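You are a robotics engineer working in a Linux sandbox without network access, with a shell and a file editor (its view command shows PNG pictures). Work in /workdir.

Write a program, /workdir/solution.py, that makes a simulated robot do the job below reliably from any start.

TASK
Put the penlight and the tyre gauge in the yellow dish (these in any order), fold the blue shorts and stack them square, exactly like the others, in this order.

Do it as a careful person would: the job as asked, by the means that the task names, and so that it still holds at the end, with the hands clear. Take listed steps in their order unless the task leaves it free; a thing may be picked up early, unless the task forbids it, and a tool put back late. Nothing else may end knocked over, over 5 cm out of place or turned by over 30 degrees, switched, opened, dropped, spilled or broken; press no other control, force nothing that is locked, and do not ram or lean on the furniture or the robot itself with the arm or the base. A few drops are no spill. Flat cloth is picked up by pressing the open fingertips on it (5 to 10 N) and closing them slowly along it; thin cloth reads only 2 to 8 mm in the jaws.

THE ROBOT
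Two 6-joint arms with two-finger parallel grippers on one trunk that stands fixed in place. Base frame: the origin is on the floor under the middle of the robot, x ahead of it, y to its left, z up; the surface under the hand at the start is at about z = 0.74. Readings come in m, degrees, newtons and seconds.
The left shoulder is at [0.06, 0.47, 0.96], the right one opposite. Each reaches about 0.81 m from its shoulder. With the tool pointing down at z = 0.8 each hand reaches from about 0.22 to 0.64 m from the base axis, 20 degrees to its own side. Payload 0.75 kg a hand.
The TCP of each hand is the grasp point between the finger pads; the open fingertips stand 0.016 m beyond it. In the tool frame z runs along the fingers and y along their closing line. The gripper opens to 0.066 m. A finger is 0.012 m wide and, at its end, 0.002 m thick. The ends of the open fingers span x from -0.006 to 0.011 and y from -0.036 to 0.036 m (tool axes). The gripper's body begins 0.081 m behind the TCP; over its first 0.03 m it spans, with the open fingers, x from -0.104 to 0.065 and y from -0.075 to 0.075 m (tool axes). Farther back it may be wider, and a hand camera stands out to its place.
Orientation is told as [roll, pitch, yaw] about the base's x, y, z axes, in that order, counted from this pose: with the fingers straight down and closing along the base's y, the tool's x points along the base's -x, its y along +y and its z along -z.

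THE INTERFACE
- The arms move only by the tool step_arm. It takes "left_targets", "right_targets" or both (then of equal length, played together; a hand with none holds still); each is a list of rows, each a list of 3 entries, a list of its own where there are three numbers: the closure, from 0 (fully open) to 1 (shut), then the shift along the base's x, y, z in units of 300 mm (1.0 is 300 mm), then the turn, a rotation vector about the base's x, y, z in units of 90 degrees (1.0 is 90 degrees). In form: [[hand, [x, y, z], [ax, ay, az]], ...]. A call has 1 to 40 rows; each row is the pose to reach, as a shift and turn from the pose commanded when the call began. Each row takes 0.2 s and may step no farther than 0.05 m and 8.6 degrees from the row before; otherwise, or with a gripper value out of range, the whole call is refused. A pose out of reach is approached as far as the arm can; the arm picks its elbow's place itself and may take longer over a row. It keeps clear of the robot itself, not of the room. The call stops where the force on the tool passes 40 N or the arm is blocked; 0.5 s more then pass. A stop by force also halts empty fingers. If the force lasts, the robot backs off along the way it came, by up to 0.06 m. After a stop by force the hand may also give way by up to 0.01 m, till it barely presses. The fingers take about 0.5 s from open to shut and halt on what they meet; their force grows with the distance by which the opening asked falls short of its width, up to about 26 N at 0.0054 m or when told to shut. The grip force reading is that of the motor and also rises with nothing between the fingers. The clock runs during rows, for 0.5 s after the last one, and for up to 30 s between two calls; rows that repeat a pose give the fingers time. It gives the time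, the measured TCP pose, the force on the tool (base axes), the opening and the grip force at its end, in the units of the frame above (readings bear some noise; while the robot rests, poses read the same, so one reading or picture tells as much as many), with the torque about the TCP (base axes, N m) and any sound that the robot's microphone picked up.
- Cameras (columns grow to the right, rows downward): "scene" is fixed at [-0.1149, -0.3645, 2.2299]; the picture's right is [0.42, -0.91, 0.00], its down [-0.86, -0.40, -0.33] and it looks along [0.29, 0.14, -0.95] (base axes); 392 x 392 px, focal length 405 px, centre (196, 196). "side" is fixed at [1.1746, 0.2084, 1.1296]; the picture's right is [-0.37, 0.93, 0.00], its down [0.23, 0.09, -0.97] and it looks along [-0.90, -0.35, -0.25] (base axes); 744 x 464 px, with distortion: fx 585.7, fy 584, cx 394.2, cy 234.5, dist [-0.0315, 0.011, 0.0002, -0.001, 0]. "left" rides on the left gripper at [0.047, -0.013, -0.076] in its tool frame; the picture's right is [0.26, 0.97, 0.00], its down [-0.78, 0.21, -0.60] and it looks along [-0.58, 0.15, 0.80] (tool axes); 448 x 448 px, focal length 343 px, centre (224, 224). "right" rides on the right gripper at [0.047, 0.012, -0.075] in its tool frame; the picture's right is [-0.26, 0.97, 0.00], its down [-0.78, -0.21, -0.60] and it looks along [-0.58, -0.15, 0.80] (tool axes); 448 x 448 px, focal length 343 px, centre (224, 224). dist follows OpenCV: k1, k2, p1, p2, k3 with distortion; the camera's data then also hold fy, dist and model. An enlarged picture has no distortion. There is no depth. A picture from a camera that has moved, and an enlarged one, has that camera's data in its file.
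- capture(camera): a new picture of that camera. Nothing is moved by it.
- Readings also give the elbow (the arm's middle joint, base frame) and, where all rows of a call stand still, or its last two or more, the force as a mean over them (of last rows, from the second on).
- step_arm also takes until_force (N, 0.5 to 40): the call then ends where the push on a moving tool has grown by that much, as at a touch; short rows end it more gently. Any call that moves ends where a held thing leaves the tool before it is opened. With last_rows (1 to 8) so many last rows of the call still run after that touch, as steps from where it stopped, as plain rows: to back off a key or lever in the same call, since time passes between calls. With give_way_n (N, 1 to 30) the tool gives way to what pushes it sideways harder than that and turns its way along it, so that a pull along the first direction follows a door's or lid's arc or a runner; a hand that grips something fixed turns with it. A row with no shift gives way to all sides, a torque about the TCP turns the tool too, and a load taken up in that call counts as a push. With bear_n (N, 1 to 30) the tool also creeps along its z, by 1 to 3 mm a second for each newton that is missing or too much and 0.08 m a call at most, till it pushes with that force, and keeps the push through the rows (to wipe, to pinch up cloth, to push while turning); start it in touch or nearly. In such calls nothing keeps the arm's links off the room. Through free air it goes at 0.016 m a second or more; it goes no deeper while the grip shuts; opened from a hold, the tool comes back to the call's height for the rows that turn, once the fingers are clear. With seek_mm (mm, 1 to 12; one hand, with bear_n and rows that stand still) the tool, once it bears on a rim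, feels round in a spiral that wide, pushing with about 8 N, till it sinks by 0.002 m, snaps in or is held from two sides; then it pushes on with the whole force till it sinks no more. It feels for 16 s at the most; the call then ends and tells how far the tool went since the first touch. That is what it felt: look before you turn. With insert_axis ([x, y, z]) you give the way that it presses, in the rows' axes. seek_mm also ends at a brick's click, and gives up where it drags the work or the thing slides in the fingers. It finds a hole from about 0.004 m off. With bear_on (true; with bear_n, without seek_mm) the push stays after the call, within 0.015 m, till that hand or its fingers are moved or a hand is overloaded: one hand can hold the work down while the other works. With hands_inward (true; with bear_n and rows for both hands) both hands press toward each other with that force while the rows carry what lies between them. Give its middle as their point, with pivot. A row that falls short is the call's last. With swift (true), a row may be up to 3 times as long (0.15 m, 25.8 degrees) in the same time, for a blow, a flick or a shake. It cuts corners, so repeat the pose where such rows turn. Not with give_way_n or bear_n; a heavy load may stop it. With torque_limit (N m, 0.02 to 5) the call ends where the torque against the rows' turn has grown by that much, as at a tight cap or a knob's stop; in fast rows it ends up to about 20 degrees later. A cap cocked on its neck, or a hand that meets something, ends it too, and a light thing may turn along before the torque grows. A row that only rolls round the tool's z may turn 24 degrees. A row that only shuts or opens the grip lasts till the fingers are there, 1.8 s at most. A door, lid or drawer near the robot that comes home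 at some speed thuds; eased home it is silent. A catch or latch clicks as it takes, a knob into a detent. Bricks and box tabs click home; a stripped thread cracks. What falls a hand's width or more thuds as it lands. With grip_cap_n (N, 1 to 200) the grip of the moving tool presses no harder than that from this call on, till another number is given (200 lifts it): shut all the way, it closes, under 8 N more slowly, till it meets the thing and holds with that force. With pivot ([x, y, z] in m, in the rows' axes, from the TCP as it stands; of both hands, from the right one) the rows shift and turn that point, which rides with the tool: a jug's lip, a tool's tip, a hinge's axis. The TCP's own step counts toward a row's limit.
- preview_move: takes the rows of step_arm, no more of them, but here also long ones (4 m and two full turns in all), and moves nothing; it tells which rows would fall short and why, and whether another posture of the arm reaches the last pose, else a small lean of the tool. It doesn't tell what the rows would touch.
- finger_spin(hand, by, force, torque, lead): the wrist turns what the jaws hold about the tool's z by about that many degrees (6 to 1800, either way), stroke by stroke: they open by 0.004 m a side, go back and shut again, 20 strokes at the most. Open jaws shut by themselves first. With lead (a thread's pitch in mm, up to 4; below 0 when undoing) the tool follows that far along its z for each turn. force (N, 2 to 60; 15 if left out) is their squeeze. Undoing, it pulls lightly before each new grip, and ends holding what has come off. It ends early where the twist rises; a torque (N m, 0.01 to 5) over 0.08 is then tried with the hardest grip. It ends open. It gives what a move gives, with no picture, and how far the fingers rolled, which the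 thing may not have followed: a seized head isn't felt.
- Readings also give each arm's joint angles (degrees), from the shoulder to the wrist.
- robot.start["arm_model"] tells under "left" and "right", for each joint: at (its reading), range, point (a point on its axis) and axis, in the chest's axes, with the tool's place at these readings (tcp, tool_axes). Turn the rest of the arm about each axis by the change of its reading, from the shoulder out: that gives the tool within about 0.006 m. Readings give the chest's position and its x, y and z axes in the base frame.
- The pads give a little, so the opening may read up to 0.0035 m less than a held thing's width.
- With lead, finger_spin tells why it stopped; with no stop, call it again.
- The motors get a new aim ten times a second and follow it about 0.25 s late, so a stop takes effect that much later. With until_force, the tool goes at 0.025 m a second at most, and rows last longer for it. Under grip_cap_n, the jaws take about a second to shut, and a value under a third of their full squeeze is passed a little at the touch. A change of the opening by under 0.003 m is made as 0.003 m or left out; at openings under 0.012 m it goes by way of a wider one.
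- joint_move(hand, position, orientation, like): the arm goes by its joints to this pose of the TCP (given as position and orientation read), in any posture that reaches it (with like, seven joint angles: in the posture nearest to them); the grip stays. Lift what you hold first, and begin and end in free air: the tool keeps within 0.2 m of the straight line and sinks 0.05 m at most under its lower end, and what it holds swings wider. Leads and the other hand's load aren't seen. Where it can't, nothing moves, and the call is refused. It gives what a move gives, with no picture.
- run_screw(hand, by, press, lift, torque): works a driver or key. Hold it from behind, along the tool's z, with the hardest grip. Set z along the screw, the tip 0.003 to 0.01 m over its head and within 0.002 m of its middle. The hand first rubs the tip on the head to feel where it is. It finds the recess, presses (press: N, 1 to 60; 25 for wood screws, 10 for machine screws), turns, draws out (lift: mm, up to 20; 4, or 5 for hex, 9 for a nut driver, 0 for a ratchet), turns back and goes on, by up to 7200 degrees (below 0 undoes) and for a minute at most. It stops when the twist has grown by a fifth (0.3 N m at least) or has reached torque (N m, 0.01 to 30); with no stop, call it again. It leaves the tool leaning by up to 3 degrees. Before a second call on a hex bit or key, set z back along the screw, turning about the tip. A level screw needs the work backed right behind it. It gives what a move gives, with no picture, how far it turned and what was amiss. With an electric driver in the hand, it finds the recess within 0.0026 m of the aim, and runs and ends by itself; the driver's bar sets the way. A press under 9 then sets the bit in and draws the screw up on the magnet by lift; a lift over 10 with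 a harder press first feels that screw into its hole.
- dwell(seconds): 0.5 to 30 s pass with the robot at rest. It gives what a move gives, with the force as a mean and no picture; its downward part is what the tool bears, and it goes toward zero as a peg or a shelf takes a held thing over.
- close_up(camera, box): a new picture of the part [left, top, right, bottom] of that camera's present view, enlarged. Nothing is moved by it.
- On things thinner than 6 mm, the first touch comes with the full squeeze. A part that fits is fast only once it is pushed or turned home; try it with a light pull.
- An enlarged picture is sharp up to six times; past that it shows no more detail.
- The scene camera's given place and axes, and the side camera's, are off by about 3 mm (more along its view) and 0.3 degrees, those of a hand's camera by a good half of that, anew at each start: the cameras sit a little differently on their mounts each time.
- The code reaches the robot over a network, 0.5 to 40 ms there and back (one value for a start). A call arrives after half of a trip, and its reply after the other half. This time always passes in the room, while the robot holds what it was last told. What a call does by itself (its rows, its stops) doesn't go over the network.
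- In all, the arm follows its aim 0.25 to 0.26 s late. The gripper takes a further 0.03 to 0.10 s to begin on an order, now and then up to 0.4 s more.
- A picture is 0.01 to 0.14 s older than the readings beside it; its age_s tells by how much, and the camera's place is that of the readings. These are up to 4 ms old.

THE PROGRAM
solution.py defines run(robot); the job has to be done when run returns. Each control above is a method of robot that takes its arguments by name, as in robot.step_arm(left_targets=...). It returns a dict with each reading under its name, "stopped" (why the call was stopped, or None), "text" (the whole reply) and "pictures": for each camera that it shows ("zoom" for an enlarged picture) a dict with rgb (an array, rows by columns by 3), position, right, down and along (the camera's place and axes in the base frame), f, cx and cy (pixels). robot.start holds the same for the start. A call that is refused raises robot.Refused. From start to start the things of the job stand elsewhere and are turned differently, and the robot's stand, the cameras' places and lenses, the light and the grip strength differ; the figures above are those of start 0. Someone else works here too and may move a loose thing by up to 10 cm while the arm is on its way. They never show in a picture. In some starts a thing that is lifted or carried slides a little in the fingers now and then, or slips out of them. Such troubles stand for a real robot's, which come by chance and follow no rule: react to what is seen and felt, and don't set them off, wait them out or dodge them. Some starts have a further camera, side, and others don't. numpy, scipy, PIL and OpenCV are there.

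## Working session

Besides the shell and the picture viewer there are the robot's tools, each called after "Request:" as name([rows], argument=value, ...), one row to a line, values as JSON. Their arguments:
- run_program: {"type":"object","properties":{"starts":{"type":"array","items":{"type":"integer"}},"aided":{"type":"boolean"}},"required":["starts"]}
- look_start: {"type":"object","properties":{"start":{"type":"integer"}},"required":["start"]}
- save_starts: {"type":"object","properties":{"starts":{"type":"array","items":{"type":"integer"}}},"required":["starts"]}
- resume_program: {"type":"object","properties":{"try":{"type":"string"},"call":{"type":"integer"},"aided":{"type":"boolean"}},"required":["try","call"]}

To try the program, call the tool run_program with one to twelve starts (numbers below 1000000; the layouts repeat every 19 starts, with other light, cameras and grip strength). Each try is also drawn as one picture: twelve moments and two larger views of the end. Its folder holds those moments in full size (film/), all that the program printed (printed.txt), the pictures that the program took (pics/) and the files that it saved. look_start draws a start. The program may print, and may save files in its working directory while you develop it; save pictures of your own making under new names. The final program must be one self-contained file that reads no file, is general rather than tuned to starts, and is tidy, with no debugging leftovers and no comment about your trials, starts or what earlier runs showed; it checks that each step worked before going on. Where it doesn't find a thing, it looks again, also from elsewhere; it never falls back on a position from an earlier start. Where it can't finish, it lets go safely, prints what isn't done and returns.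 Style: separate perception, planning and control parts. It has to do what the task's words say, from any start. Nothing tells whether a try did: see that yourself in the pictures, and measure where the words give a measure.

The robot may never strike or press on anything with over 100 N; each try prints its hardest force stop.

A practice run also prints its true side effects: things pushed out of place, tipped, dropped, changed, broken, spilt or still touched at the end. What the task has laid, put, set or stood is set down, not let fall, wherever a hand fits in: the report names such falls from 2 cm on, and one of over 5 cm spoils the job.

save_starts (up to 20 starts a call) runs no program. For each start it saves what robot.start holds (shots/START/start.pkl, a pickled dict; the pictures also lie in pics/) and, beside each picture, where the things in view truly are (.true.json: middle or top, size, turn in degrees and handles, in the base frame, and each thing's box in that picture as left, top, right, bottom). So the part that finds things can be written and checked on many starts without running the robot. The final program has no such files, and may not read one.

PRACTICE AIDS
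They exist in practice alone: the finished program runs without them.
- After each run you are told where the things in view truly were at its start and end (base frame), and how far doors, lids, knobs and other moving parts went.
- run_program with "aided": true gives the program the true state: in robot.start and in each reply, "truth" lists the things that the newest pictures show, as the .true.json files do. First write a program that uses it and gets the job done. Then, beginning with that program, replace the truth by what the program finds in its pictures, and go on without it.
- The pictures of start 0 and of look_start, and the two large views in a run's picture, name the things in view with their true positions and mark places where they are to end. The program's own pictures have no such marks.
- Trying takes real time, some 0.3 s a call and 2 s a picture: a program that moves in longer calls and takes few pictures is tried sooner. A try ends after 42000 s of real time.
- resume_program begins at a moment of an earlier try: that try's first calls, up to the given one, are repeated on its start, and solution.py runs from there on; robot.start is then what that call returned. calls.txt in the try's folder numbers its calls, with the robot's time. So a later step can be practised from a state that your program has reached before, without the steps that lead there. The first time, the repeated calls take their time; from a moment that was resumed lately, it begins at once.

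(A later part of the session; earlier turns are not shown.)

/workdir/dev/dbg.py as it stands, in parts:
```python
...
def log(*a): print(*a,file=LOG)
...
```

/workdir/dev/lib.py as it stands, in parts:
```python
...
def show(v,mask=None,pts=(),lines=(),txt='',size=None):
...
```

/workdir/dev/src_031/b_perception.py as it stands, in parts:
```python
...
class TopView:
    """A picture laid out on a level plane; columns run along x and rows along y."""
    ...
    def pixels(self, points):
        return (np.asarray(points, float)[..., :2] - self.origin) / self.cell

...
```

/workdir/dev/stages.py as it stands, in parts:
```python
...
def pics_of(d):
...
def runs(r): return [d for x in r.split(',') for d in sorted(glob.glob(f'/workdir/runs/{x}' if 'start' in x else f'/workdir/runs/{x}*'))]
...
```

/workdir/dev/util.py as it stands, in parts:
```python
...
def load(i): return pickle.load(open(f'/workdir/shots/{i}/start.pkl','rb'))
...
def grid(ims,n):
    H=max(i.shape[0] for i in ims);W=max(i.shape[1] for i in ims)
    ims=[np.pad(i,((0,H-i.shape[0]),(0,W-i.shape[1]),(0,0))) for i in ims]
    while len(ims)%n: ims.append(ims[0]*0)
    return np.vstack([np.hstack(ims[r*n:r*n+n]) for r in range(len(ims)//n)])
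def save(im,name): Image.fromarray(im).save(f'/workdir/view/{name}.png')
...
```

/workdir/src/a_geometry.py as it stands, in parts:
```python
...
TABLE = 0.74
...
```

View /workdir/view/a.png

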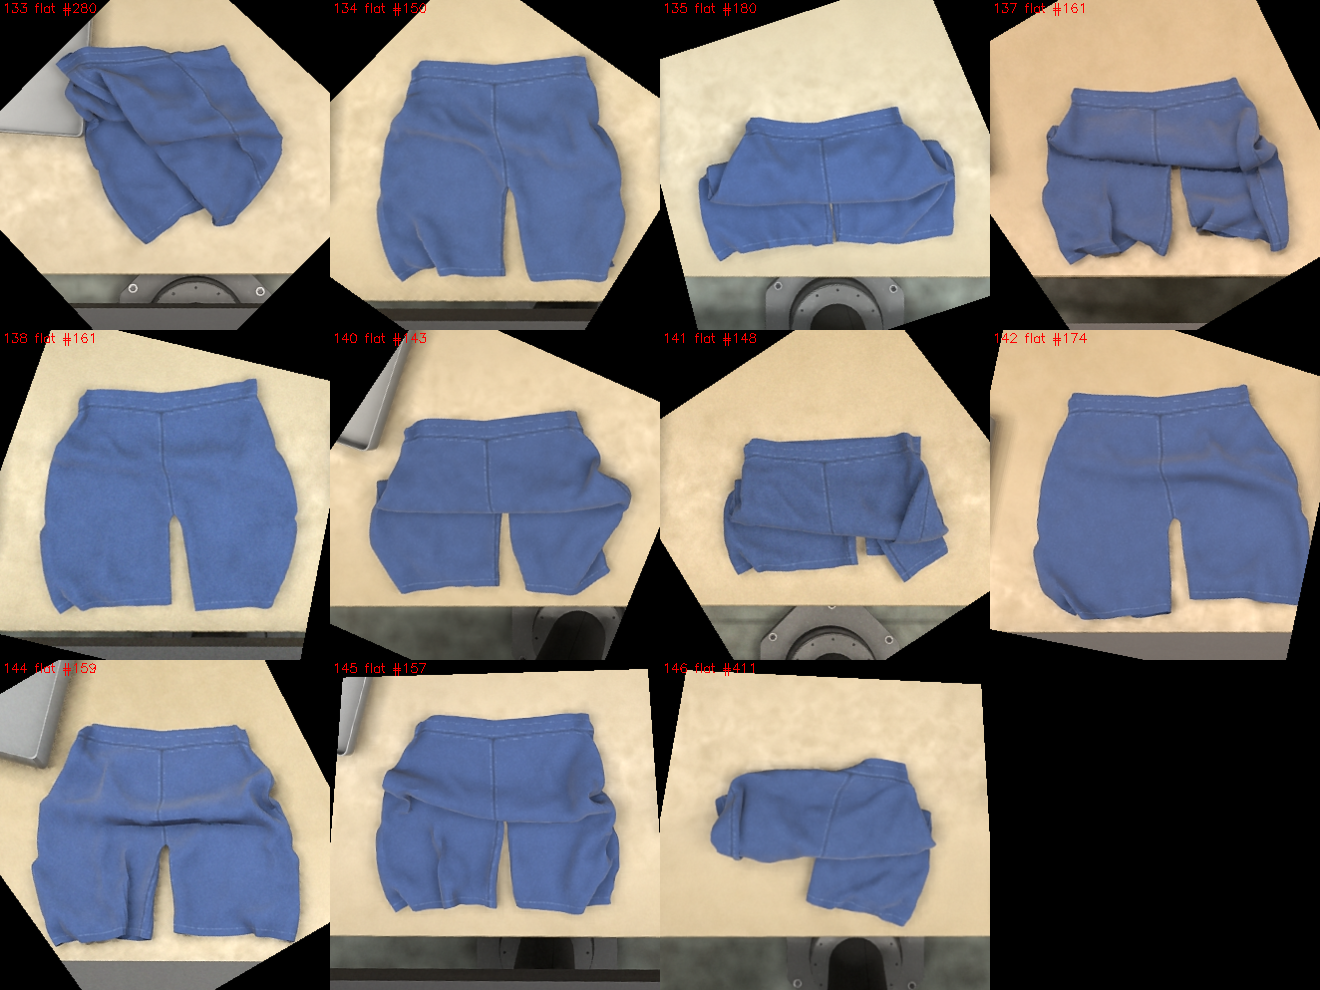

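```bash
cd /workdir; cat > dev/t_lay.py <<'EOF'
exec(open('/workdir/dev/stages.py').read().split("if __name__")[0])
import ast
DX={0:.32,1:.27,2:.42,3:.27,4:.37,5:.27,6:.27,7:.37,8:.42,9:.27,10:.37,11:.27,12:.32,13:.42,14:.32,15:.37,16:.32,17:.32,18:.27}
rows=[]
for d in runs(sys.argv[1]):
    L=open(d+'/log.txt').read().split('\n'); s=int(d.split('start')[1]); near=DX[s%19]-0.085
    try: i=next(k for k,l in enumerate(L) if l.startswith('STAGE flat'))
    except StopIteration: continue
    if any('STAGE table' in l for l in L[:i]): continue
    lay=[l for l in L[:i] if 'lay<lay_flat' in l]
    first=re.findall(r'\| \w \[([^\]]*)\]',lay[0]); last=re.findall(r'\| \w \[([^\]]*)\]',lay[-1])
    C=next(np.array(ast.literal_eval(re.search(r'cloth (\[\[.*\]\]) neck',l)[1])) for l in L[i:] if ' cloth [[' in l)
    h=next(l for l in L[i:] if 'inner_hem_corners' in l)
    rows.append((near,f"{d[-12:]} near {near:.3f} start x {first[0].split()[0]} end {last[0]} {last[1]} A,B x {C[0,0]:.3f} {C[1,0]:.3f} C,D x {C[2,0]:.3f} {C[3,0]:.3f} {h.strip()[19:]}"))
for r in sorted(rows): print(r[1])
EOF
python3 dev/t_lay.py 031,032
```

```text
032_start134 near 0.185 start x 0.26 end 0.652 0.242 0.772  0.652 -0.072  0.781 A,B x 0.231 0.266 C,D x 0.673 0.650  [[0.226, 0.023], [0.234, 0.067]]
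032_start138 near 0.185 start x 0.257 end 0.653 0.241 0.773  0.656 -0.074  0.796 A,B x 0.224 0.275 C,D x 0.689 0.650  [[0.226, 0.029], [0.236, 0.071]]
032_start142 near 0.185 start x 0.25 end 0.661 0.253 0.772  0.661 -0.085  0.783 A,B x 0.227 0.235 C,D x 0.671 0.650  [[0.248, 0.021], [0.222, 0.057]]
032_start144 near 0.185 start x 0.249 end 0.647 0.238 0.776  0.648 -0.069  0.778 A,B x 0.227 0.234 C,D x 0.651 0.637  [[0.242, 0.073], [0.232, 0.113]]
032_start145 near 0.235 start x 0.308 end 0.651 0.242 0.772  0.654 -0.072  0.788 A,B x 0.288 0.324 C,D x 0.679 0.663  [[0.294, 0.043], [0.296, 0.081]]
032_start137 near 0.285 start x 0.346 end 0.656 0.247 0.776  0.656 -0.079  0.783 A,B x 0.310 0.329 C,D x 0.663 0.636  [[0.374, 0.017], [0.322, 0.055]]
032_start140 near 0.285 start x 0.361 end 0.653 0.241 0.772  0.652 -0.07   0.783 A,B x 0.376 0.361 C,D x 0.676 0.642  [[0.32, 0.027], [0.33, 0.077]]
032_start135 near 0.335 start x 0.395 end 0.645 0.234 0.781  0.647 -0.071  0.785 A,B x 0.371 0.430 C,D x 0.666 0.614  [[0.402, 0.063], [0.396, 0.065]]
032_start141 near 0.335 start x 0.402 end 0.653 0.241 0.773  0.652 -0.075  0.785 A,B x 0.399 0.387 C,D x 0.674 0.658  [[0.43, -0.015], [0.414, 0.017]]
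```

```bash
cd /workdir; python3 dev/stages.py 031 330 4 flat:zoom:0
```

```text
Traceback (most recent call last):
  File "/workdir/dev/stages.py", line 31, in <module>
    save(grid(ims,ncol),'a')
         ~~~~^^^^^^^^^^
  File "/workdir/dev/util.py", line 19, in grid
    H=max(i.shape[0] for i in ims);W=max(i.shape[1] for i in ims)
ValueError: max() iterable argument is empty
```

```bash
cd /workdir; cat dev/t_trail3.py; python3 dev/t_trail3.py 031,032 | cut -c1-170 | head -120
```

```text
# every trail from the tray corner: where C was, whether a tip showed there, what rejected it, what the hand camera said
exec(open('/workdir/dev/stages.py').read().split("if __name__")[0])
import ast
for d in runs(sys.argv[1]):
    P={q['n']:q for q in pics_of(d)}; L=open(d+'/log.txt').read().split('\n'); H=None; o=''; k=0
    for i,l in enumerate(L):
        if l.startswith(('STAGE hung','STAGE down')): break
        m=re.match(r'#(\d+) \[[^\]]*\] (\S+) \| (\w) \[([^\]]*)\].*? o([\d.]+) g\d+ y(\S+)',l)
        if m and m[3]=='l': H=np.array([float(x) for x in m[4].split()]); yaw=m[6]; last=m[2]
        if m and m[2].startswith('pinch<pinch_tip') and m[3]=='r': o+=f' open{float(m[5])*1000:.1f}'
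        m=re.match(r'#(\d+) close_up scene cloth (\[\[.*\]\]) neck',l)
        if m and 'likeliest' in L[i+1]:
            C=np.array(ast.literal_eval(m[2]))[2]; v=TopView(pic(P[int(m[1])]['file']),H[:2]+(0.08,-0.08),0.2,TABLE+0.01,0.0015)
            w=np.median(v.warmth()[v.warmth()>0.04]); tips=cloth_tips(v,v.coloured('blue'),v.warmth()>0.4*w)
            t=min(tips,key=lambda t:distance(t.point,C),default=None); s=''
            if t and distance(t.point,C)<0.035: s=f"tip{np.round((t.point-C[:2])*1000).astype(int)} sh{t.sharpness:.2f} len{np.linalg.norm(at(t.point,TABLE+0.01)-H):.3f} r{distance(t.point,SHOULDER['right']):.2f}"
            if last.startswith('trail'): 
                k+=1
                if o: print(o)
                o=f"{d[-3:]} {k:2d} y{yaw:>4} dC{np.round((C[:2]-H[:2])*100).astype(int)} z{100*(C[2]-TABLE):.0f} {s}"
            else: o+=f" low z{100*(C[2]-TABLE):.0f}"
            o+=' NONE' if 'None' in L[i+1] else ' pick%d'%(1000*distance(ast.literal_eval(re.search(r'\(\((\[.*?\])',L[i+1])[1]),C))
        if '= tip_near' in l and o:
            o+=' hand '+('None' if 'None' in l else str(np.round((np.array(ast.literal_eval(re.search(r'\((\[.*?\])',l)[1]))-C[:2])*1000).astype(int)))
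    print(o)
114  1 y -32 dC[10 -7] z0 tip[-4 -3] sh0.61 len0.306 r0.67 pick5 hand [ 5 19]
115  1 y -32 dC[11 -9] z1 tip[-32 -10] sh0.64 len0.305 r0.65 pick31 hand None
115  2 y  13 dC[ 10 -10] z1 tip[-8  2] sh0.57 len0.310 r0.66 pick8 hand [10 15]
116  1 y -32 dC[11 -6] z1 tip[-8 -1] sh0.62 len0.308 r0.69 pick8 hand [16 13]
117  1 y -32 dC[10 -9] z2 tip[11 -3] sh0.64 len0.315 r0.67 pick10 hand [ 5 11]
118  1 y -32 dC[-9 -5] z-1  NONE
118  2 y  13 dC[-8 -4] z-0  NONE
119  1 y -32 dC[ 9 -6] z0 tip[-8 -3] sh0.59 len0.295 r0.67 pick8 hand [19  3]
122  1 y -31 dC[10 -8] z2 tip[ 0 -1] sh0.58 len0.309 r0.67 pick2 hand [14 23]
123  1 y -32 dC[ 9 -9] z1 tip[-4  4] sh0.59 len0.303 r0.66 pick5 hand None
123  2 y  13 dC[  8 -11] z1 tip[-6  4] sh0.59 len0.303 r0.63 pick84 low z1 pick85 hand [ 23 -85]
123  3 y -87 dC[ 9 -7] z4 tip[31 -7] sh0.56 len0.310 r0.68 pick115 low z4 pick113 hand None
123  4 y  63 dC[  7 -14] z2 tip[-7  4] sh0.54 len0.313 r0.60 pick58 low z1 pick57 hand None
123  5 y -62 dC[11 -9] z4 tip[10  2] sh0.58 len0.312 r0.67 pick10 hand [28  9]
125  1 y -32 dC[  8 -11] z4 tip[ 19 -12] sh0.62 len0.323 r0.63 pick21 hand [ 17 -14]
127  1 y -31 dC[11 -5] z4 tip[8 2] sh0.62 len0.305 r0.70 pick137 low z4 pick139 hand [  13 -135]
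127  2 y  14 dC[ 5 -6] z3 tip[6 3] sh0.62 len0.291 r0.66 pick6 hand None
127  3 y -86 dC[ 10 -12] z4 tip[28 -9] sh0.55 len0.329 r0.65 pick28 hand [ 39 -20]
130  1 y -32 dC[10 -7] z1 tip[-12   1] sh0.61 len0.295 r0.67 pick11 hand [-4 12]
132  1 y -32 dC[ 7 -3] z0  NONE
132  2 y  13 dC[ 3 -4] z0  NONE
132  3 y -87 dC[ 15 -12] z3 tip[8 1] sh0.61 len0.341 r0.68 pick8 low z2 pick5 hand [ 9 22]
132  4 y  63 dC[ 6 -5] z0  NONE
132  5 y -62 dC[13 -8] z0 tip[-1  1] sh0.68 len0.318 r0.69 pick1 hand [3 7]
133  1 y -32 dC[1 0] z0  NONE
133  2 y  13 dC[ 0 -1] z0  NONE
133  3 y -87 dC[ 13 -14] z3 tip[-9 -2] sh0.62 len0.339 r0.63 pick9 low z3 pick8 hand None
133  4 y  63 dC[ 2 -4] z0  NONE
133  5 y -62 dC[10 -5] z0 tip[-1 -2] sh0.64 len0.302 r0.69 pick2 hand None
133  6 y-147 dC[ 14 -17] z5 tip[-4  4] sh0.60 len0.353 r0.63 pick4 low z5 pick5 hand None
133  7 y  98 dC[ -6 -11] z29  NONE
133  8 y  94 dC[ -3 -12] z28  NONE
133  9 y-117 dC[ 13 -15] z3 tip[-10  -1] sh0.59 len0.347 r0.63 pick8 low z2 pick9 hand None
133 10 y 168 dC[ 13 -15] z4 tip[-8  0] sh0.62 len0.353 r0.63 pick7 low z4 pick8 hand None
133 11 y 108 dC[12 -9] z14 tip[-8 -8] sh0.57 len0.456 r0.57 NONE
134  1 y -32 dC[  8 -12] z2 tip[ 0 -1] sh0.63 len0.313 r0.63 pick84 low z2 pick1 hand [11 14] open3.8
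135  1 y -32 dC[3 1] z0  NONE
135  2 y  14 dC[2 1] z0  NONE
135  3 y -86 dC[  6 -17] z4 tip[-2  4] sh0.56 len0.337 r0.57 pick5 low z-5 NONE
135  4 y  64 dC[-2  1] z0 tip[1 4] sh0.64 len0.288 r0.68 NONE
135  5 y -61 dC[  6 -11] z1 tip[-5  3] sh0.61 len0.310 r0.61 pick5 hand None
135  6 y-146 dC[ 11 -10] z1 tip[2 3] sh0.57 len0.323 r0.66 pick5 hand [ 6 11] open2.9
137  1 y -32 dC[-6 -2] z0  NONE
137  2 y  13 dC[-6 -1] z0  NONE
137  3 y -87 dC[ 4 -1] z0  NONE
137  4 y  63 dC[ 0 -1] z0  NONE
137  5 y -62 dC[4 0] z0  NONE
137  6 y-147 dC[14 -9] z0 tip[-6  1] sh0.61 len0.320 r0.68 pick5 hand [9 8] open3.8
138  1 y -32 dC[  9 -10] z3 tip[ 2 -3] sh0.62 len0.306 r0.65 pick2 hand [11 12] open2.7
140  1 y -32 dC[ 9 -8] z3 tip[ 8 -2] sh0.63 len0.304 r0.67 pick8 hand [10 12] open3.6
141  1 y -32 dC[13 -7] z3 tip[  9 -25] sh0.63 len0.320 r0.68 pick26 hand [12 -4] open4.6
142  1 y -32 dC[ 11 -13] z1 tip[2 1] sh0.59 len0.325 r0.64 pick1 hand [6 5] open2.7
144  1 y -32 dC[ 6 -5] z3 tip[12 -6] sh0.60 len0.292 r0.67 pick14 hand [ 5 12] open3.4
145  1 y -32 dC[11 -9] z3 tip[ 5 -3] sh0.61 len0.314 r0.66 pick5 hand [16 18] open3.6
146  1 y -31 dC[10 -1] z0 tip[1 5] sh0.60 len0.295 r0.73 NONE
146  2 y  14 dC[5 1] z0  NONE
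146  3 y -86 dC[14 -4] z3 tip[3 6] sh0.63 len0.314 r0.73 NONE
146  4 y  64 dC[3 1] z0  NONE
146  5 y -61 dC[14 -5] z3 tip[1 7] sh0.64 len0.315 r0.72 NONE
146  6 y-146 dC[ 9 -8] z6 tip[27  3] sh0.54 len0.313 r0.68 pick81 low z6 pick81 hand [ 13 -84] open3.1
146  7 y 104 dC[-3  0] z0  NONE
146  8 y -11 dC[1 2] z0  NONE
146  9 y-116 dC[13 -7] z2 tip[-2  7] sh0.63 len0.313 r0.70 pick8 hand [15 23] open0.0
146 10 y 169 dC[  6 -13] z8  pick81 low z9 pick82 hand [85 -1] open2.2
146 11 y  39 dC[-1 -1] z0  NONE
```

```bash
cd /workdir; cat > dev/t_tails.py <<'EOF'
exec(open('/workdir/dev/stages.py').read().split("if __name__")[0])
import ast
ims=[]
for d in runs(sys.argv[1]):
    P={q['n']:q for q in pics_of(d)}; L=open(d+'/log.txt').read().split('\n'); C=None; hold=None; first=False; prev=''
    for i,l in enumerate(L):
        m=re.search(r'cloth (\[\[.*\]\]) neck',l)
        if m: C=np.array(ast.literal_eval(m[1]))
        m=re.match(r'#(\d+) \[[^\]]*\] (\S+) \| (\w) \[([^\]]*)\]',l)
        if m and m[2].startswith('release<put_down'): hold=np.array([float(x) for x in m[4].split()])
        if l.startswith('STAGE table'): first=True
        m=re.match(r'#(\d+) close_up scene',l)
        if m and first:
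            first=False
            if hold is None: continue
            v=TopView(pic(P[int(m[1])]['file']),(0.47,0.02),0.42,TABLE+0.01,0.002)
            im=show(v,pts=[C[0,:2],C[1,:2],C[2,:2],C[3,:2],None,hold[:2]],txt=f"{d[-3:]} #{m[1]}",size=400)[70:330]
            im=np.ascontiguousarray(im); cv2.putText(im,f"{d[-3:]} #{m[1]}",(2,12),0,0.42,(255,0,0),1)
            for k in range(4):
                p=tuple(int(400/421*(420.5-c)) for c in v.pixels(C[k])[::-1]); cv2.putText(im,'ABCD'[k],(p[0]+4,p[1]-70+4),0,0.4,(0,0,0) if k<2 else (255,0,0),1)
            ims.append(im); hold=None
a,b=int(sys.argv[2]),int(sys.argv[3]); print(len(ims)); save(grid(ims[a:b],4),'a')
EOF
python3 dev/t_tails.py 032 0 20
```

```text
36
```

View /workdir/view/a.png

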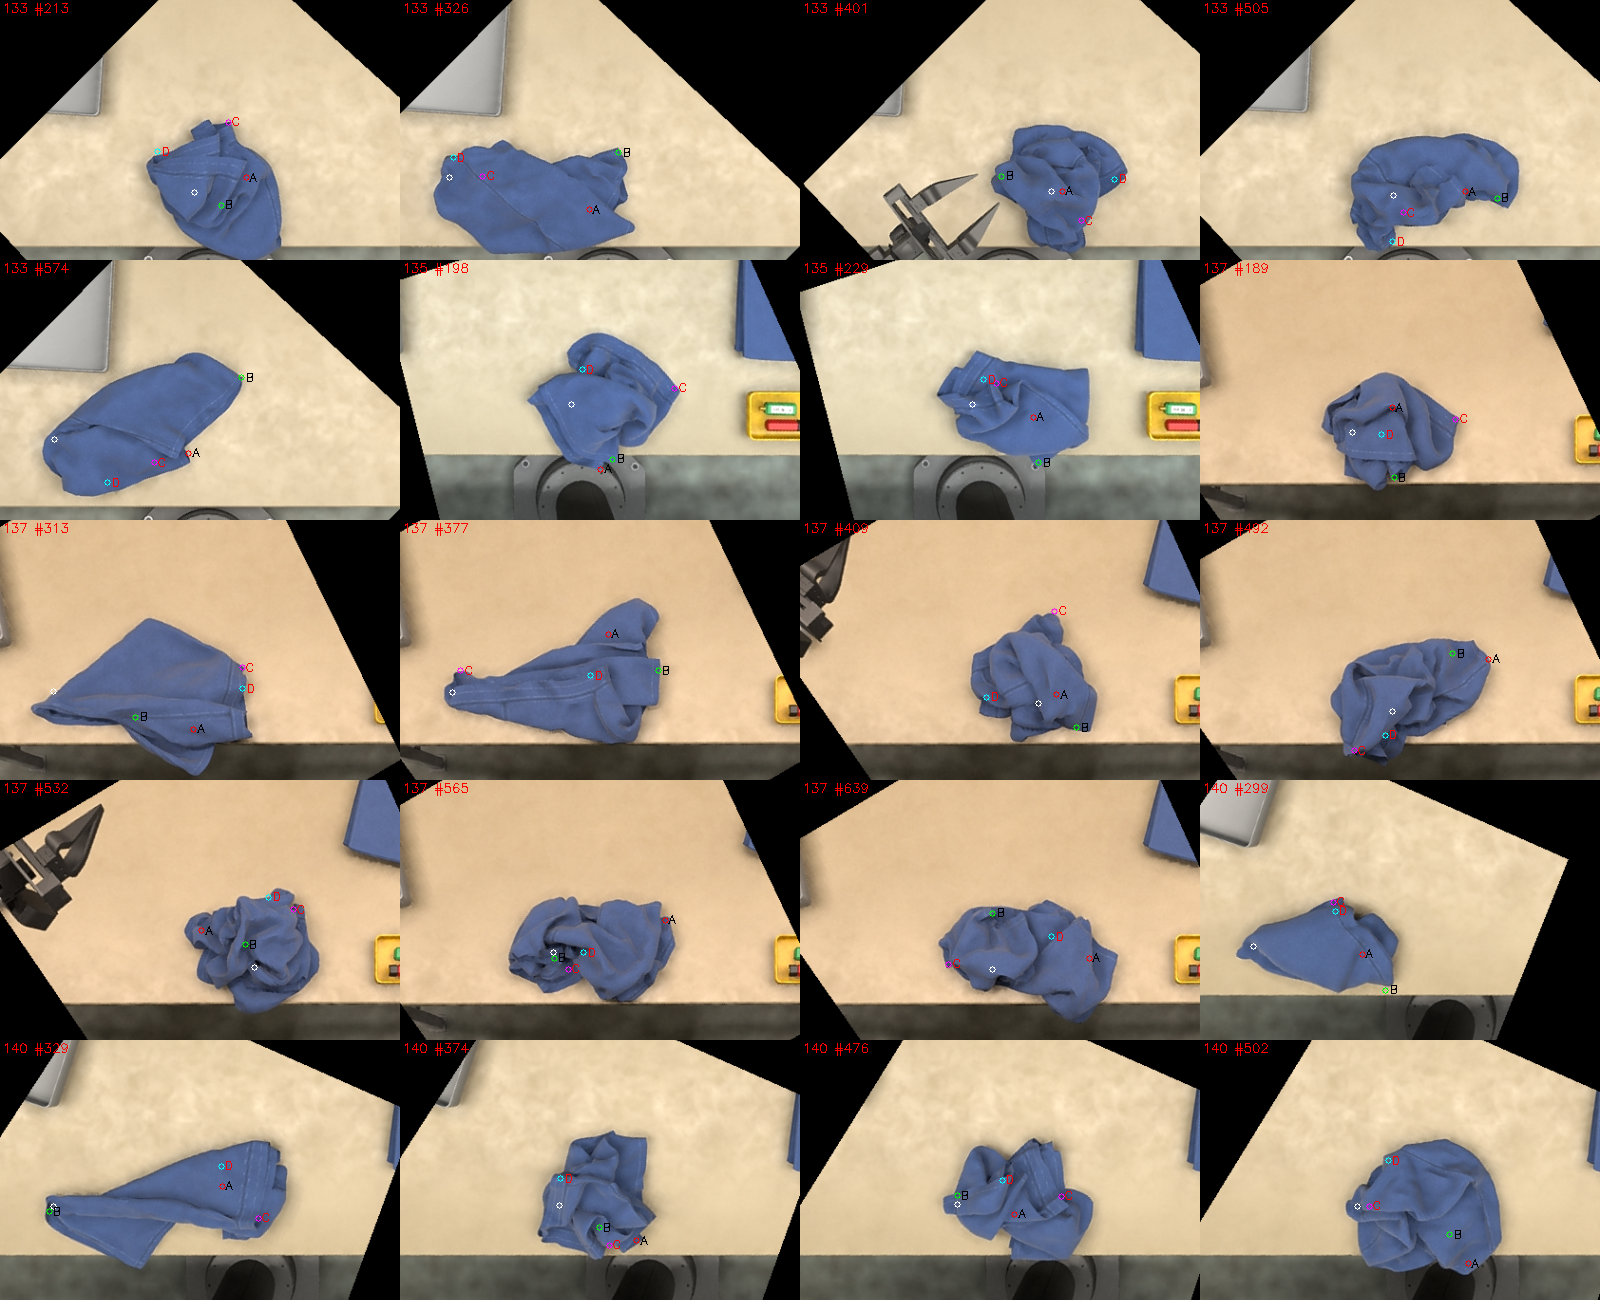

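```bash
cd /workdir; cat dev/lg.sh; grep -nE 'refind_dish|find_thing dish|lay_in|pick_up' runs/032_start151/log.txt | cut -c1-150 | head -40; echo; grep -nE 'set_aside|check_pack|lay_on_pile|measure_|cross' runs/032_start140/log.txt | cut -c1-200 | head -40
```

```text
#!/bin/bash
# lg.sh RUN_startS from to [width]
sed -n "/$2/,/$3/p" /workdir/runs/$1/log.txt | sed 's/ rt[0-9]*//; s/\[ */[/g; s/  */ /g; s/0\.\([0-9]\)/.\1/g; s/^\(#[0-9]*\) \[[0-9.]*\]/\1/; s/ *\]/]/g' | cut -c1-${4:-200}
13:   = find_thing dish Box(F([ 0.274 -0.624] -90.0) 0.150x0.102)
16:#11 [9.9 rt8] hover<pick_up | l [0.229 0.14  0.825] e[0 2 9] F[1 0 1] o0.0524 g0 y-24 t1
19:#13 [10.6 rt9] lower<pick_up | l [0.241 0.131 0.788] e[-5  7  6] F[-2  3  1] o0.0524 g0 y-24 t0
20:#14 [11.3 rt10] lower<pick_up | l [0.248 0.124 0.79 ] e[-4  4  5] F[-2  4  1] o0.0524 g0 y-24 t0
21:#15 [12.1 rt10] lower<pick_up | l [0.248 0.124 0.79 ] e[-2  1  4] F[0 0 0] o0.0524 g0 y-24 t0
22:#16 [13.2 rt11] lower<pick_up | l [0.248 0.124 0.765] e[-1 -1  8] F[ 1 -2  2] o0.0524 g0 y-24 t1
23:#17 [13.9 rt11] lower<pick_up | l [0.247 0.126 0.759] e[ 0 -2  9] F[ 0 -1  7] o0.0524 g0 y-24 t1
24:#18 [14.6 rt12] lower<pick_up | l [0.247 0.126 0.759] e[ 0 -2  6] F[ 2 -3  7] o0.0524 g0 y-24 t1
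25:#19 [16.1 rt13] shut<pick_up | l [0.246 0.128 0.759] e[-1  0  5] F[ 0 -3  6] o0.0228 g29 y-24 t1
26:#20 [17.2 rt14] pick_up<put_in_dish | l [0.242 0.136 0.794] e[ -5   8 -10] F[-1  1 -4] o0.0228 g29 y-24 t2
39:   = find_thing dish Box(F([ 0.274 -0.624] -90.0) 0.150x0.102)
42:#33 [36.5 rt28] hover<pick_up | r [ 0.277 -0.048  0.825] e[-2 -5  9] F[ 0 -2  1] o0.0522 g0 y90 t2
45:#35 [37.4 rt29] lower<pick_up | r [ 0.28  -0.009  0.786] e[-2 -6  4] F[-3 -6  0] o0.0522 g0 y90 t2
46:#36 [38.1 rt30] lower<pick_up | r [ 0.28  -0.01   0.786] e[-2 -7 -1] F[-2 -5  1] o0.0522 g0 y90 t2
47:#37 [38.8 rt30] lower<pick_up | r [ 0.279 -0.009  0.789] e[-3 -7 -3] F[-2 -4 -1] o0.0522 g0 y90 t2
48:#38 [40.0 rt31] lower<pick_up | r [ 0.28  -0.006  0.77 ] e[-3 -4  6] F[-1 -2  1] o0.0522 g0 y90 t2
49:#39 [40.7 rt31] lower<pick_up | r [ 0.281 -0.005  0.767] e[-2  0  9] F[1 1 2] o0.0522 g0 y90 t1
50:#40 [41.4 rt32] lower<pick_up | r [ 0.279 -0.01   0.759] e[-2 -1  8] F[0 1 1] o0.0522 g0 y90 t1
51:#41 [42.1 rt32] lower<pick_up | r [ 0.279 -0.01   0.758] e[-3 -1 10] F[-1 -2  7] o0.0522 g0 y90 t1
52:#42 [42.8 rt33] lower<pick_up | r [ 0.279 -0.01   0.758] e[-3 -1  7] F[-2 -3  5] o0.052 g0 y90 t1
53:#43 [43.7 rt34] shut<pick_up | r [ 0.28  -0.01   0.758] e[-2 -2  7] F[-3 -4  2] o0.0228 g29 y90 t1
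54:#44 [44.9 rt35] pick_up<put_in_dish | r [ 0.276 -0.019  0.783] e[ -6 -11 -19] F[-1 -1 -2] o0.0228 g29 y90 t4
55:#45 [50.6 rt40] lay_in<put_in_dish | r [ 0.254 -0.621  0.81 ] e[-3  5  9] F[-2  2  1] o0.0226 g29 y-90 t4
57:   = refind_dish F([ 0.259 -0.708] -84.0)
58:#47 [52.4 rt42] lay_in<put_in_dish | r [ 0.241 -0.707  0.809] e[-1  4  8] F[-2  4  0] o0.0228 g30 y-84 t4
60:   = refind_dish F([ 0.261 -0.794] -78.0)
61:#49 [54.2 rt45] lay_in<put_in_dish | r [ 0.242 -0.791  0.808] e[-2  7  7] F[-2  3  1] o0.023 g29 y-78 t4
63:   = refind_dish F([ 0.279 -0.876] -72.0)
64:#51 [60.0 rt50] set_down<lay_in | r [ 0.274 -0.024  0.804] e[-1 -5  3] F[-2 -5 -1] o0.023 g29 y90 t4
74:   = find_thing dish None
77:   = find_thing dish None
80:   = find_thing dish None
82:   = find_thing dish None
84:   = find_thing dish None
86:   = find_thing dish None
88:   = find_thing dish None
90:   = find_thing dish None
95:   = find_thing dish None
101:   = find_thing dish None
106:   = find_thing dish None

229:   = measure_strip (F([0.3   0.225] -90.6), 0.004)
230:   = cross_fold (0.257, 0.079)
231:#183 [258.8 rt1667] hover<take_cross_fold | l [ 0.314 -0.015  0.809] e[-3  8  0] F[0 4 2] o0.0659 g0 y-5 t40 | r [ 0.517 -0.047  0.821] e[ 0 -5  9] F[-2 -1  1] o0.0659 g0 y-0 t24
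240:#192 [273.1 rt1919] pinch<take_cross_fold | l [ 0.312 -0.017  0.793] e[ -6  10 -25] F[ 1 -2 -3] o0.0065 g28 y-7 t40 | r [ 0.512 -0.043  0.794] e[ -8  -8 -30] F[-1 -2 -3] o0.0068 g26 y2 t23
244:#196 [279.7 rt2049] fold_across<fold | l [0.51  0.073 1.075] e[-3  0 -5] F[-6  3 -4] o0.0058 g26 y-88 t29 | r [ 0.516 -0.128  1.066] e[  3   3 -14] F[ 0  0 -3] o0.0065 g28 y-82 t18
245:#197 [280.4 rt2061] stretch<fold_across | l [0.511 0.076 1.055] e[ -2  -8 -26] F[ 6 -9  2] o0.0058 g26 y-88 t28 | r [ 0.514 -0.131  1.059] e[  0  11 -21] F[ 8 10  1] o0.0065 g29 y-81 t18
246:#198 [281.1 rt2075] stretch<fold_across | l [0.511 0.076 1.06 ] e[ -1  -5 -21] F[-1 -1 -3] o0.0058 g26 y-88 t28 | r [ 0.513 -0.131  1.062] e[  0   7 -18] F[-1  1 -6] o0.0065 g28 y-81 t18
247:#199 [283.9 rt2134] lay<fold_across | l [0.693 0.121 1.065] e[ -4  -2 -10] F[-6  3 -3] o0.0058 g25 y-89 t58 | r [ 0.695 -0.079  1.066] e[-2  4 -9] F[-8 -5 -2] o0.0061 g28 y-82 t68
248:#200 [288.4 rt2228] lay<fold_across | l [0.354 0.121 0.77 ] e[ 1 -2  0] F[ 4 -8  7] o0.0058 g26 y-88 t1 | r [ 0.354 -0.083  0.773] e[0 0 3] F[ 5 10  2] o0.0065 g28 y-82 t4
249:#201 [290.6 rt2281] set_aside<stack | l [0.325 0.306 0.772] e[-5 -4  2] F[ 3 -8  1] o0.0054 g25 y-83 t1 | r [0.342 0.102 0.776] e[-6 -4  6] F[-4 -3  2] o0.0061 g28 y-77 t20
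250:#202 [292.1 rt2313] release<set_aside | r [0.34  0.103 0.776] e[-8 -3  6] F[-1 -2  1] o0.045 g0 y-77 t20
255:   = measure_pack (Box(F([0.445 0.199] 11.0) 0.281x0.315), 0.007)
282:#225 [339.4 rt3199] hover<lay_on_pile | r [0.342 0.095 0.828] e[ 2 -2 17] F[-1 -1  1] o0.0558 g0 y101 t32
289:#232 [351.9 rt3398] pinch<lay_on_pile | r [0.336 0.091 0.774] e[ -6  -8 -14] F[ 0  2 -2] o0.0076 g27 y103 t31
290:#233 [354.2 rt3441] lay_on_pile<w | l [0.374 0.318 1.064] e[  0   0 -16] F[ 0  0 -3] o0.0054 g25 y-83 t3 | r [0.389 0.105 1.058] e[  3   7 -22] F[ 0  0 -3] o0.0072 g27 y103 t35
291:#234 [356.6 rt3478] lay_on_pile<w | l [ 0.459 -0.005  1.1  ] e[ -4   4 -10] F[-4  4 -3] o0.005 g24 y-76 t39 | r [ 0.5   -0.223  1.127] e[-3  4 17] F[-6 -2 -5] o0.0072 g27 y110 t9
292:#235 [357.4 rt3490] stretch<lay_on_pile | l [ 0.459 -0.005  1.078] e[ -2  -7 -30] F[ 5 -8  2] o0.005 g24 y-77 t37 | r [ 0.504 -0.229  1.12 ] e[-1 10  9] F[3 5 1] o0.0072 g27 y111 t9
293:#236 [358.2 rt3503] stretch<lay_on_pile | l [0.452 0.    1.079] e[ -7 -13 -28] F[  6 -14   1] o0.005 g24 y-77 t38 | r [ 0.503 -0.228  1.115] e[-4 22  2] F[ 4 12  1] o0.0072 g26 y112 t9
294:#237 [358.9 rt3514] stretch<lay_on_pile | l [0.453 0.    1.085] e[ -7  -9 -22] F[ 0 -6 -3] o0.005 g24 y-77 t38 | r [ 0.503 -0.228  1.115] e[-3 18  2] F[ 0  8 -1] o0.0072 g28 y112 t9
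295:#238 [361.5 rt3557] lay<lay_on_pile | l [0.644 0.03  1.095] e[ -5  -1 -14] F[-6  4 -3] o0.005 g24 y-77 t68 | r [ 0.692 -0.196  1.115] e[1 5 7] F[0 1 0] o0.0072 g27 y111 t52
296:#239 [366.0 rt3638] lay<lay_on_pile | l [ 0.318 -0.028  0.803] e[ 3  0 -5] F[ 7 -9  5] o0.0054 g25 y-76 t15 | r [ 0.354 -0.255  0.82 ] e[-2  7 11] F[ 4  9 -2] o0.0072 g27 y110 t3
297:#240 [366.7 rt3653] lay_on_pile<w | l [ 0.314 -0.03   0.805] e[ 2 -1 -8] F[  7 -10   1] o0.0054 g24 y-76 t15 | r [ 0.355 -0.256  0.815] e[-4 12 19] F[1 9 1] o0.0072 g27 y111 t2
298:#241 [367.4 rt3668] lay_on_pile<w | l [ 0.312 -0.031  0.807] e[ 0 -3 -9] F[  6 -13  -1] o0.0054 g24 y-76 t16 | r [ 0.356 -0.258  0.812] e[-4 15 23] F[ 0 13  1] o0.0072 g26 y111 t2
299:#242 [368.1 rt3684] lay_on_pile<w | l [ 0.312 -0.03   0.809] e[-3 -4 -8] F[  6 -17  -1] o0.005 g23 y-76 t16 | r [ 0.356 -0.259  0.81 ] e[-5 17 25] F[-1 14  3] o0.0072 g26 y111 t2
300:#243 [370.4 rt3725] release<lay_on_pile | l [ 0.311 -0.022  0.804] e[ -4   4 -13] F[ 1 -3  0] o0.0454 g0 y-76 t14 | r [ 0.352 -0.255  0.81 ] e[-8 21 25] F[-2 -2  0] o0.0454 g0 y111 t2
305:   = measure_stack Box(F([ 0.438 -0.147] -82.2) 0.330x0.288)
333:#273 [421.8 rt4340] set_aside<stack | l [0.328 0.308 0.775] e[-1 -1  5] F[-1 -2  4] o0.005 g27 y-84 t1 | r [0.347 0.084 0.787] e[-2  2 17] F[-2  0  2] o0.0083 g25 y-84 t9
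334:#274 [422.8 rt4352] release<set_aside | r [0.347 0.083 0.786] e[-2  1 16] F[-3 -5  0] o0.0454 g0 y-84 t9
339:   = measure_pack (Box(F([0.397 0.171] 6.7) 0.263x0.329), 0.017)
```

```bash
cd /workdir; grep -n 'SETBACK' runs/032_start135/log.txt | head -3; awk '/STAGE down/{n++} n>=3' runs/032_start135/log.txt | head -14 | cut -c1-190; python3 - <<'EOF'
import pickle,glob,numpy as np
for i in range(19):
    try: s=pickle.load(open(f'/workdir/shots/{i}/start.pkl','rb'))
    except Exception as e: print(i,e); continue
    print(i,np.round(s['pictures']['scene']['position'],2),end='; ')
EOF
```

```text
244:SETBACK the hands would meet
396:SETBACK the shorts are not to be seen
401:SETBACK the shorts are not to be seen
STAGE down
#225 [336.2 rt2388] release<gather | r [0.426 0.059 0.845] e[ -5  -5 -20] F[ 5  8 -2] o0.0445 g0 y56 t22
#226 [337.2 rt2393] withdraw<release | r [0.415 0.039 0.922] e[ -3  -2 -17] F[4 5 0] o0.0445 g0 y56 t23
#227 [342.9 rt2397] park<gather | r [ 0.11  -0.733  1.009] e[ 0 -3  9] F[ 1 -3  0] o0.0445 g0 y-45 t3
#228 capture scene cloth [[0.414, -0.049, 0.741], [0.318, -0.06, 0.746], [0.485, 0.029, 0.782], [0.493, 0.055, 0.741]] neck [0.456, 0.124, 0.745] open 0.22 top 0.826
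STAGE table
#229 close_up scene
#230 close_up scene
   = waistband_evidence 0.004641215
#231 close_up scene
   = waistband_evidence 0.000172774
#232 close_up scene
   = waistband_evidence 0.05149126
#233 close_up scene
0 [-0.11 -0.36  2.23]; 1 [0.65 0.14 1.91]; 2 [ 0.49 -0.35  1.87]; 3 [ 0.36 -0.13  1.91]; 4 [ 0.55 -0.02  1.95]; 5 [ 0.36 -0.28  1.92]; 6 [-0.06 -0.18  1.91]; 7 [ 0.56 -0.05  1.98]; 8 [ 0.62 -0.13  1.9 ]; 9 [ 0.06 -0.16  1.93]; 10 [ 0.48 -0.1   1.95]; 11 [-0.06 -0.27  1.86]; 12 [ 0.13 -0.2   1.95]; 13 [0.5  0.13 1.94]; 14 [ 0.24 -0.19  1.98]; 15 [ 0.67 -0.14  1.89]; 16 [ 0.47 -0.09  1.96]; 17 [-0.21 -0.25  2.19]; 18 [ 0.14 -0.33  1.95]; 
```

```bash
cd /workdir; sed -n 372,396p runs/032_start135/log.txt | sed 's/ rt[0-9]*//; s/\[ */[/g; s/  */ /g' | cut -c1-170; python3 dev/stages.py 032_start140,032_start145 400 4 halved:zoom:0 packed:zoom:0 stacked:zoom:0 stacked:side:0
```

```text
#283 [446.9] trail_from_corner<spread_waistband | l [0.388 0.03 1.148] e[-5 -94 123] F[3 -7 0] o0.0019 g22 y121 t44
 joints left [65.4, 22.9, 0.0, 51.7, -35.8, 80.1, -175.1]
 >> left hand OOR: row 1 (row 1: joint 6 at its end (1 is at the shoulder); short by 0.013 m and 7.0 degrees)
#284 close_up scene cloth [[0.275, 0.104, 0.649], [0.282, 0.078, 0.551], [0.452, -0.008, 0.887], [0.402, -0.005, 1.06]] neck [0.422, 0.03, 1.08] open 0.15 top 1.148
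 = likeliest_waist_end (None, 0.000)
STAGE down
#285 [448.1] raise_clear<put_down | l [0.386 0.03 1.144] e[-2 0 -4] F[0 -2 -3] o0.0019 g22 y136 t40
#286 [449.1] raise_clear<put_down | l [0.394 0.046 1.169] e[-106 -204 -221] F[2 -4 -1] o0.0019 g22 y124 t43
 joints left [63.2, 20.5, 0.0, 50.9, -32.8, 80.4, -175.1]
 >> left hand OOR: row 2 (row 2: joint 6 at its end (1 is at the shoulder); short by 0.006 m and 3.0 degrees)
#287 [449.8] put_down<w | l [0.396 0.048 1.17 ] e[-47 103 -190] F[2 -4 -1] o0.0019 g22 y124 t43
 joints left [63.2, 20.4, 0.0, 51.2, -33.6, 80.4, -175.2]
 >> left hand OOR: row 1 (row 1: joint 6 at its end (1 is at the shoulder); short by 0.011 m and 7.0 degrees)
#288 [450.7] put_down<w | l [0.396 0.048 1.169] e[-47 -282 379] F[3 -6 1] o0.0019 g22 y124 t44
 joints left [63.2, 20.0, 0.0, 52.0, -33.9, 79.7, -175.3]
 >> left hand OOR: row 1 (row 1: joint 6 at its end (1 is at the shoulder); short by 0.005 m and 8.0 degrees)
#289 [451.6] release<put_down | l [0.396 0.049 1.172] e[0 1 3] F[1 -1 -2] o0.0451 g0 y124 t44
#290 [452.4] withdraw<release | l [0.386 0.051 1.186] e[31 -4 -46] F[1 0 -1] o0.0451 g0 y124 t45
 joints left [64.4, 19.0, 0.0, 50.8, -34.8, 81.7, -175.4]
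 >> left hand OOR: row 1 (row 1: joint 6 at its end (1 is at the shoulder); short by 0.018 m and 0.0 degrees)
#291 [461.0] park<find_shorts | l [0.105 0.738 1.022] e[-5 8 22] F[0 3 1] o0.0451 g0 y46 t4
#292 [461.8] park<find_shorts | l [0.104 0.738 1.021] e[-6 8 21] F[0 3 1] o0.0451 g0 y46 t4
#293 capture scene cloth [[0.351, -0.039, 0.002], [0.444, 0.156, 0.001], [0.204, 0.055, 0.07], [0.231, 0.075, 0.079]] neck [0.131, 0.139, 0.053] open 0.28 top 0.109
#294 capture scene
SETBACK the shorts are not to be seen
```

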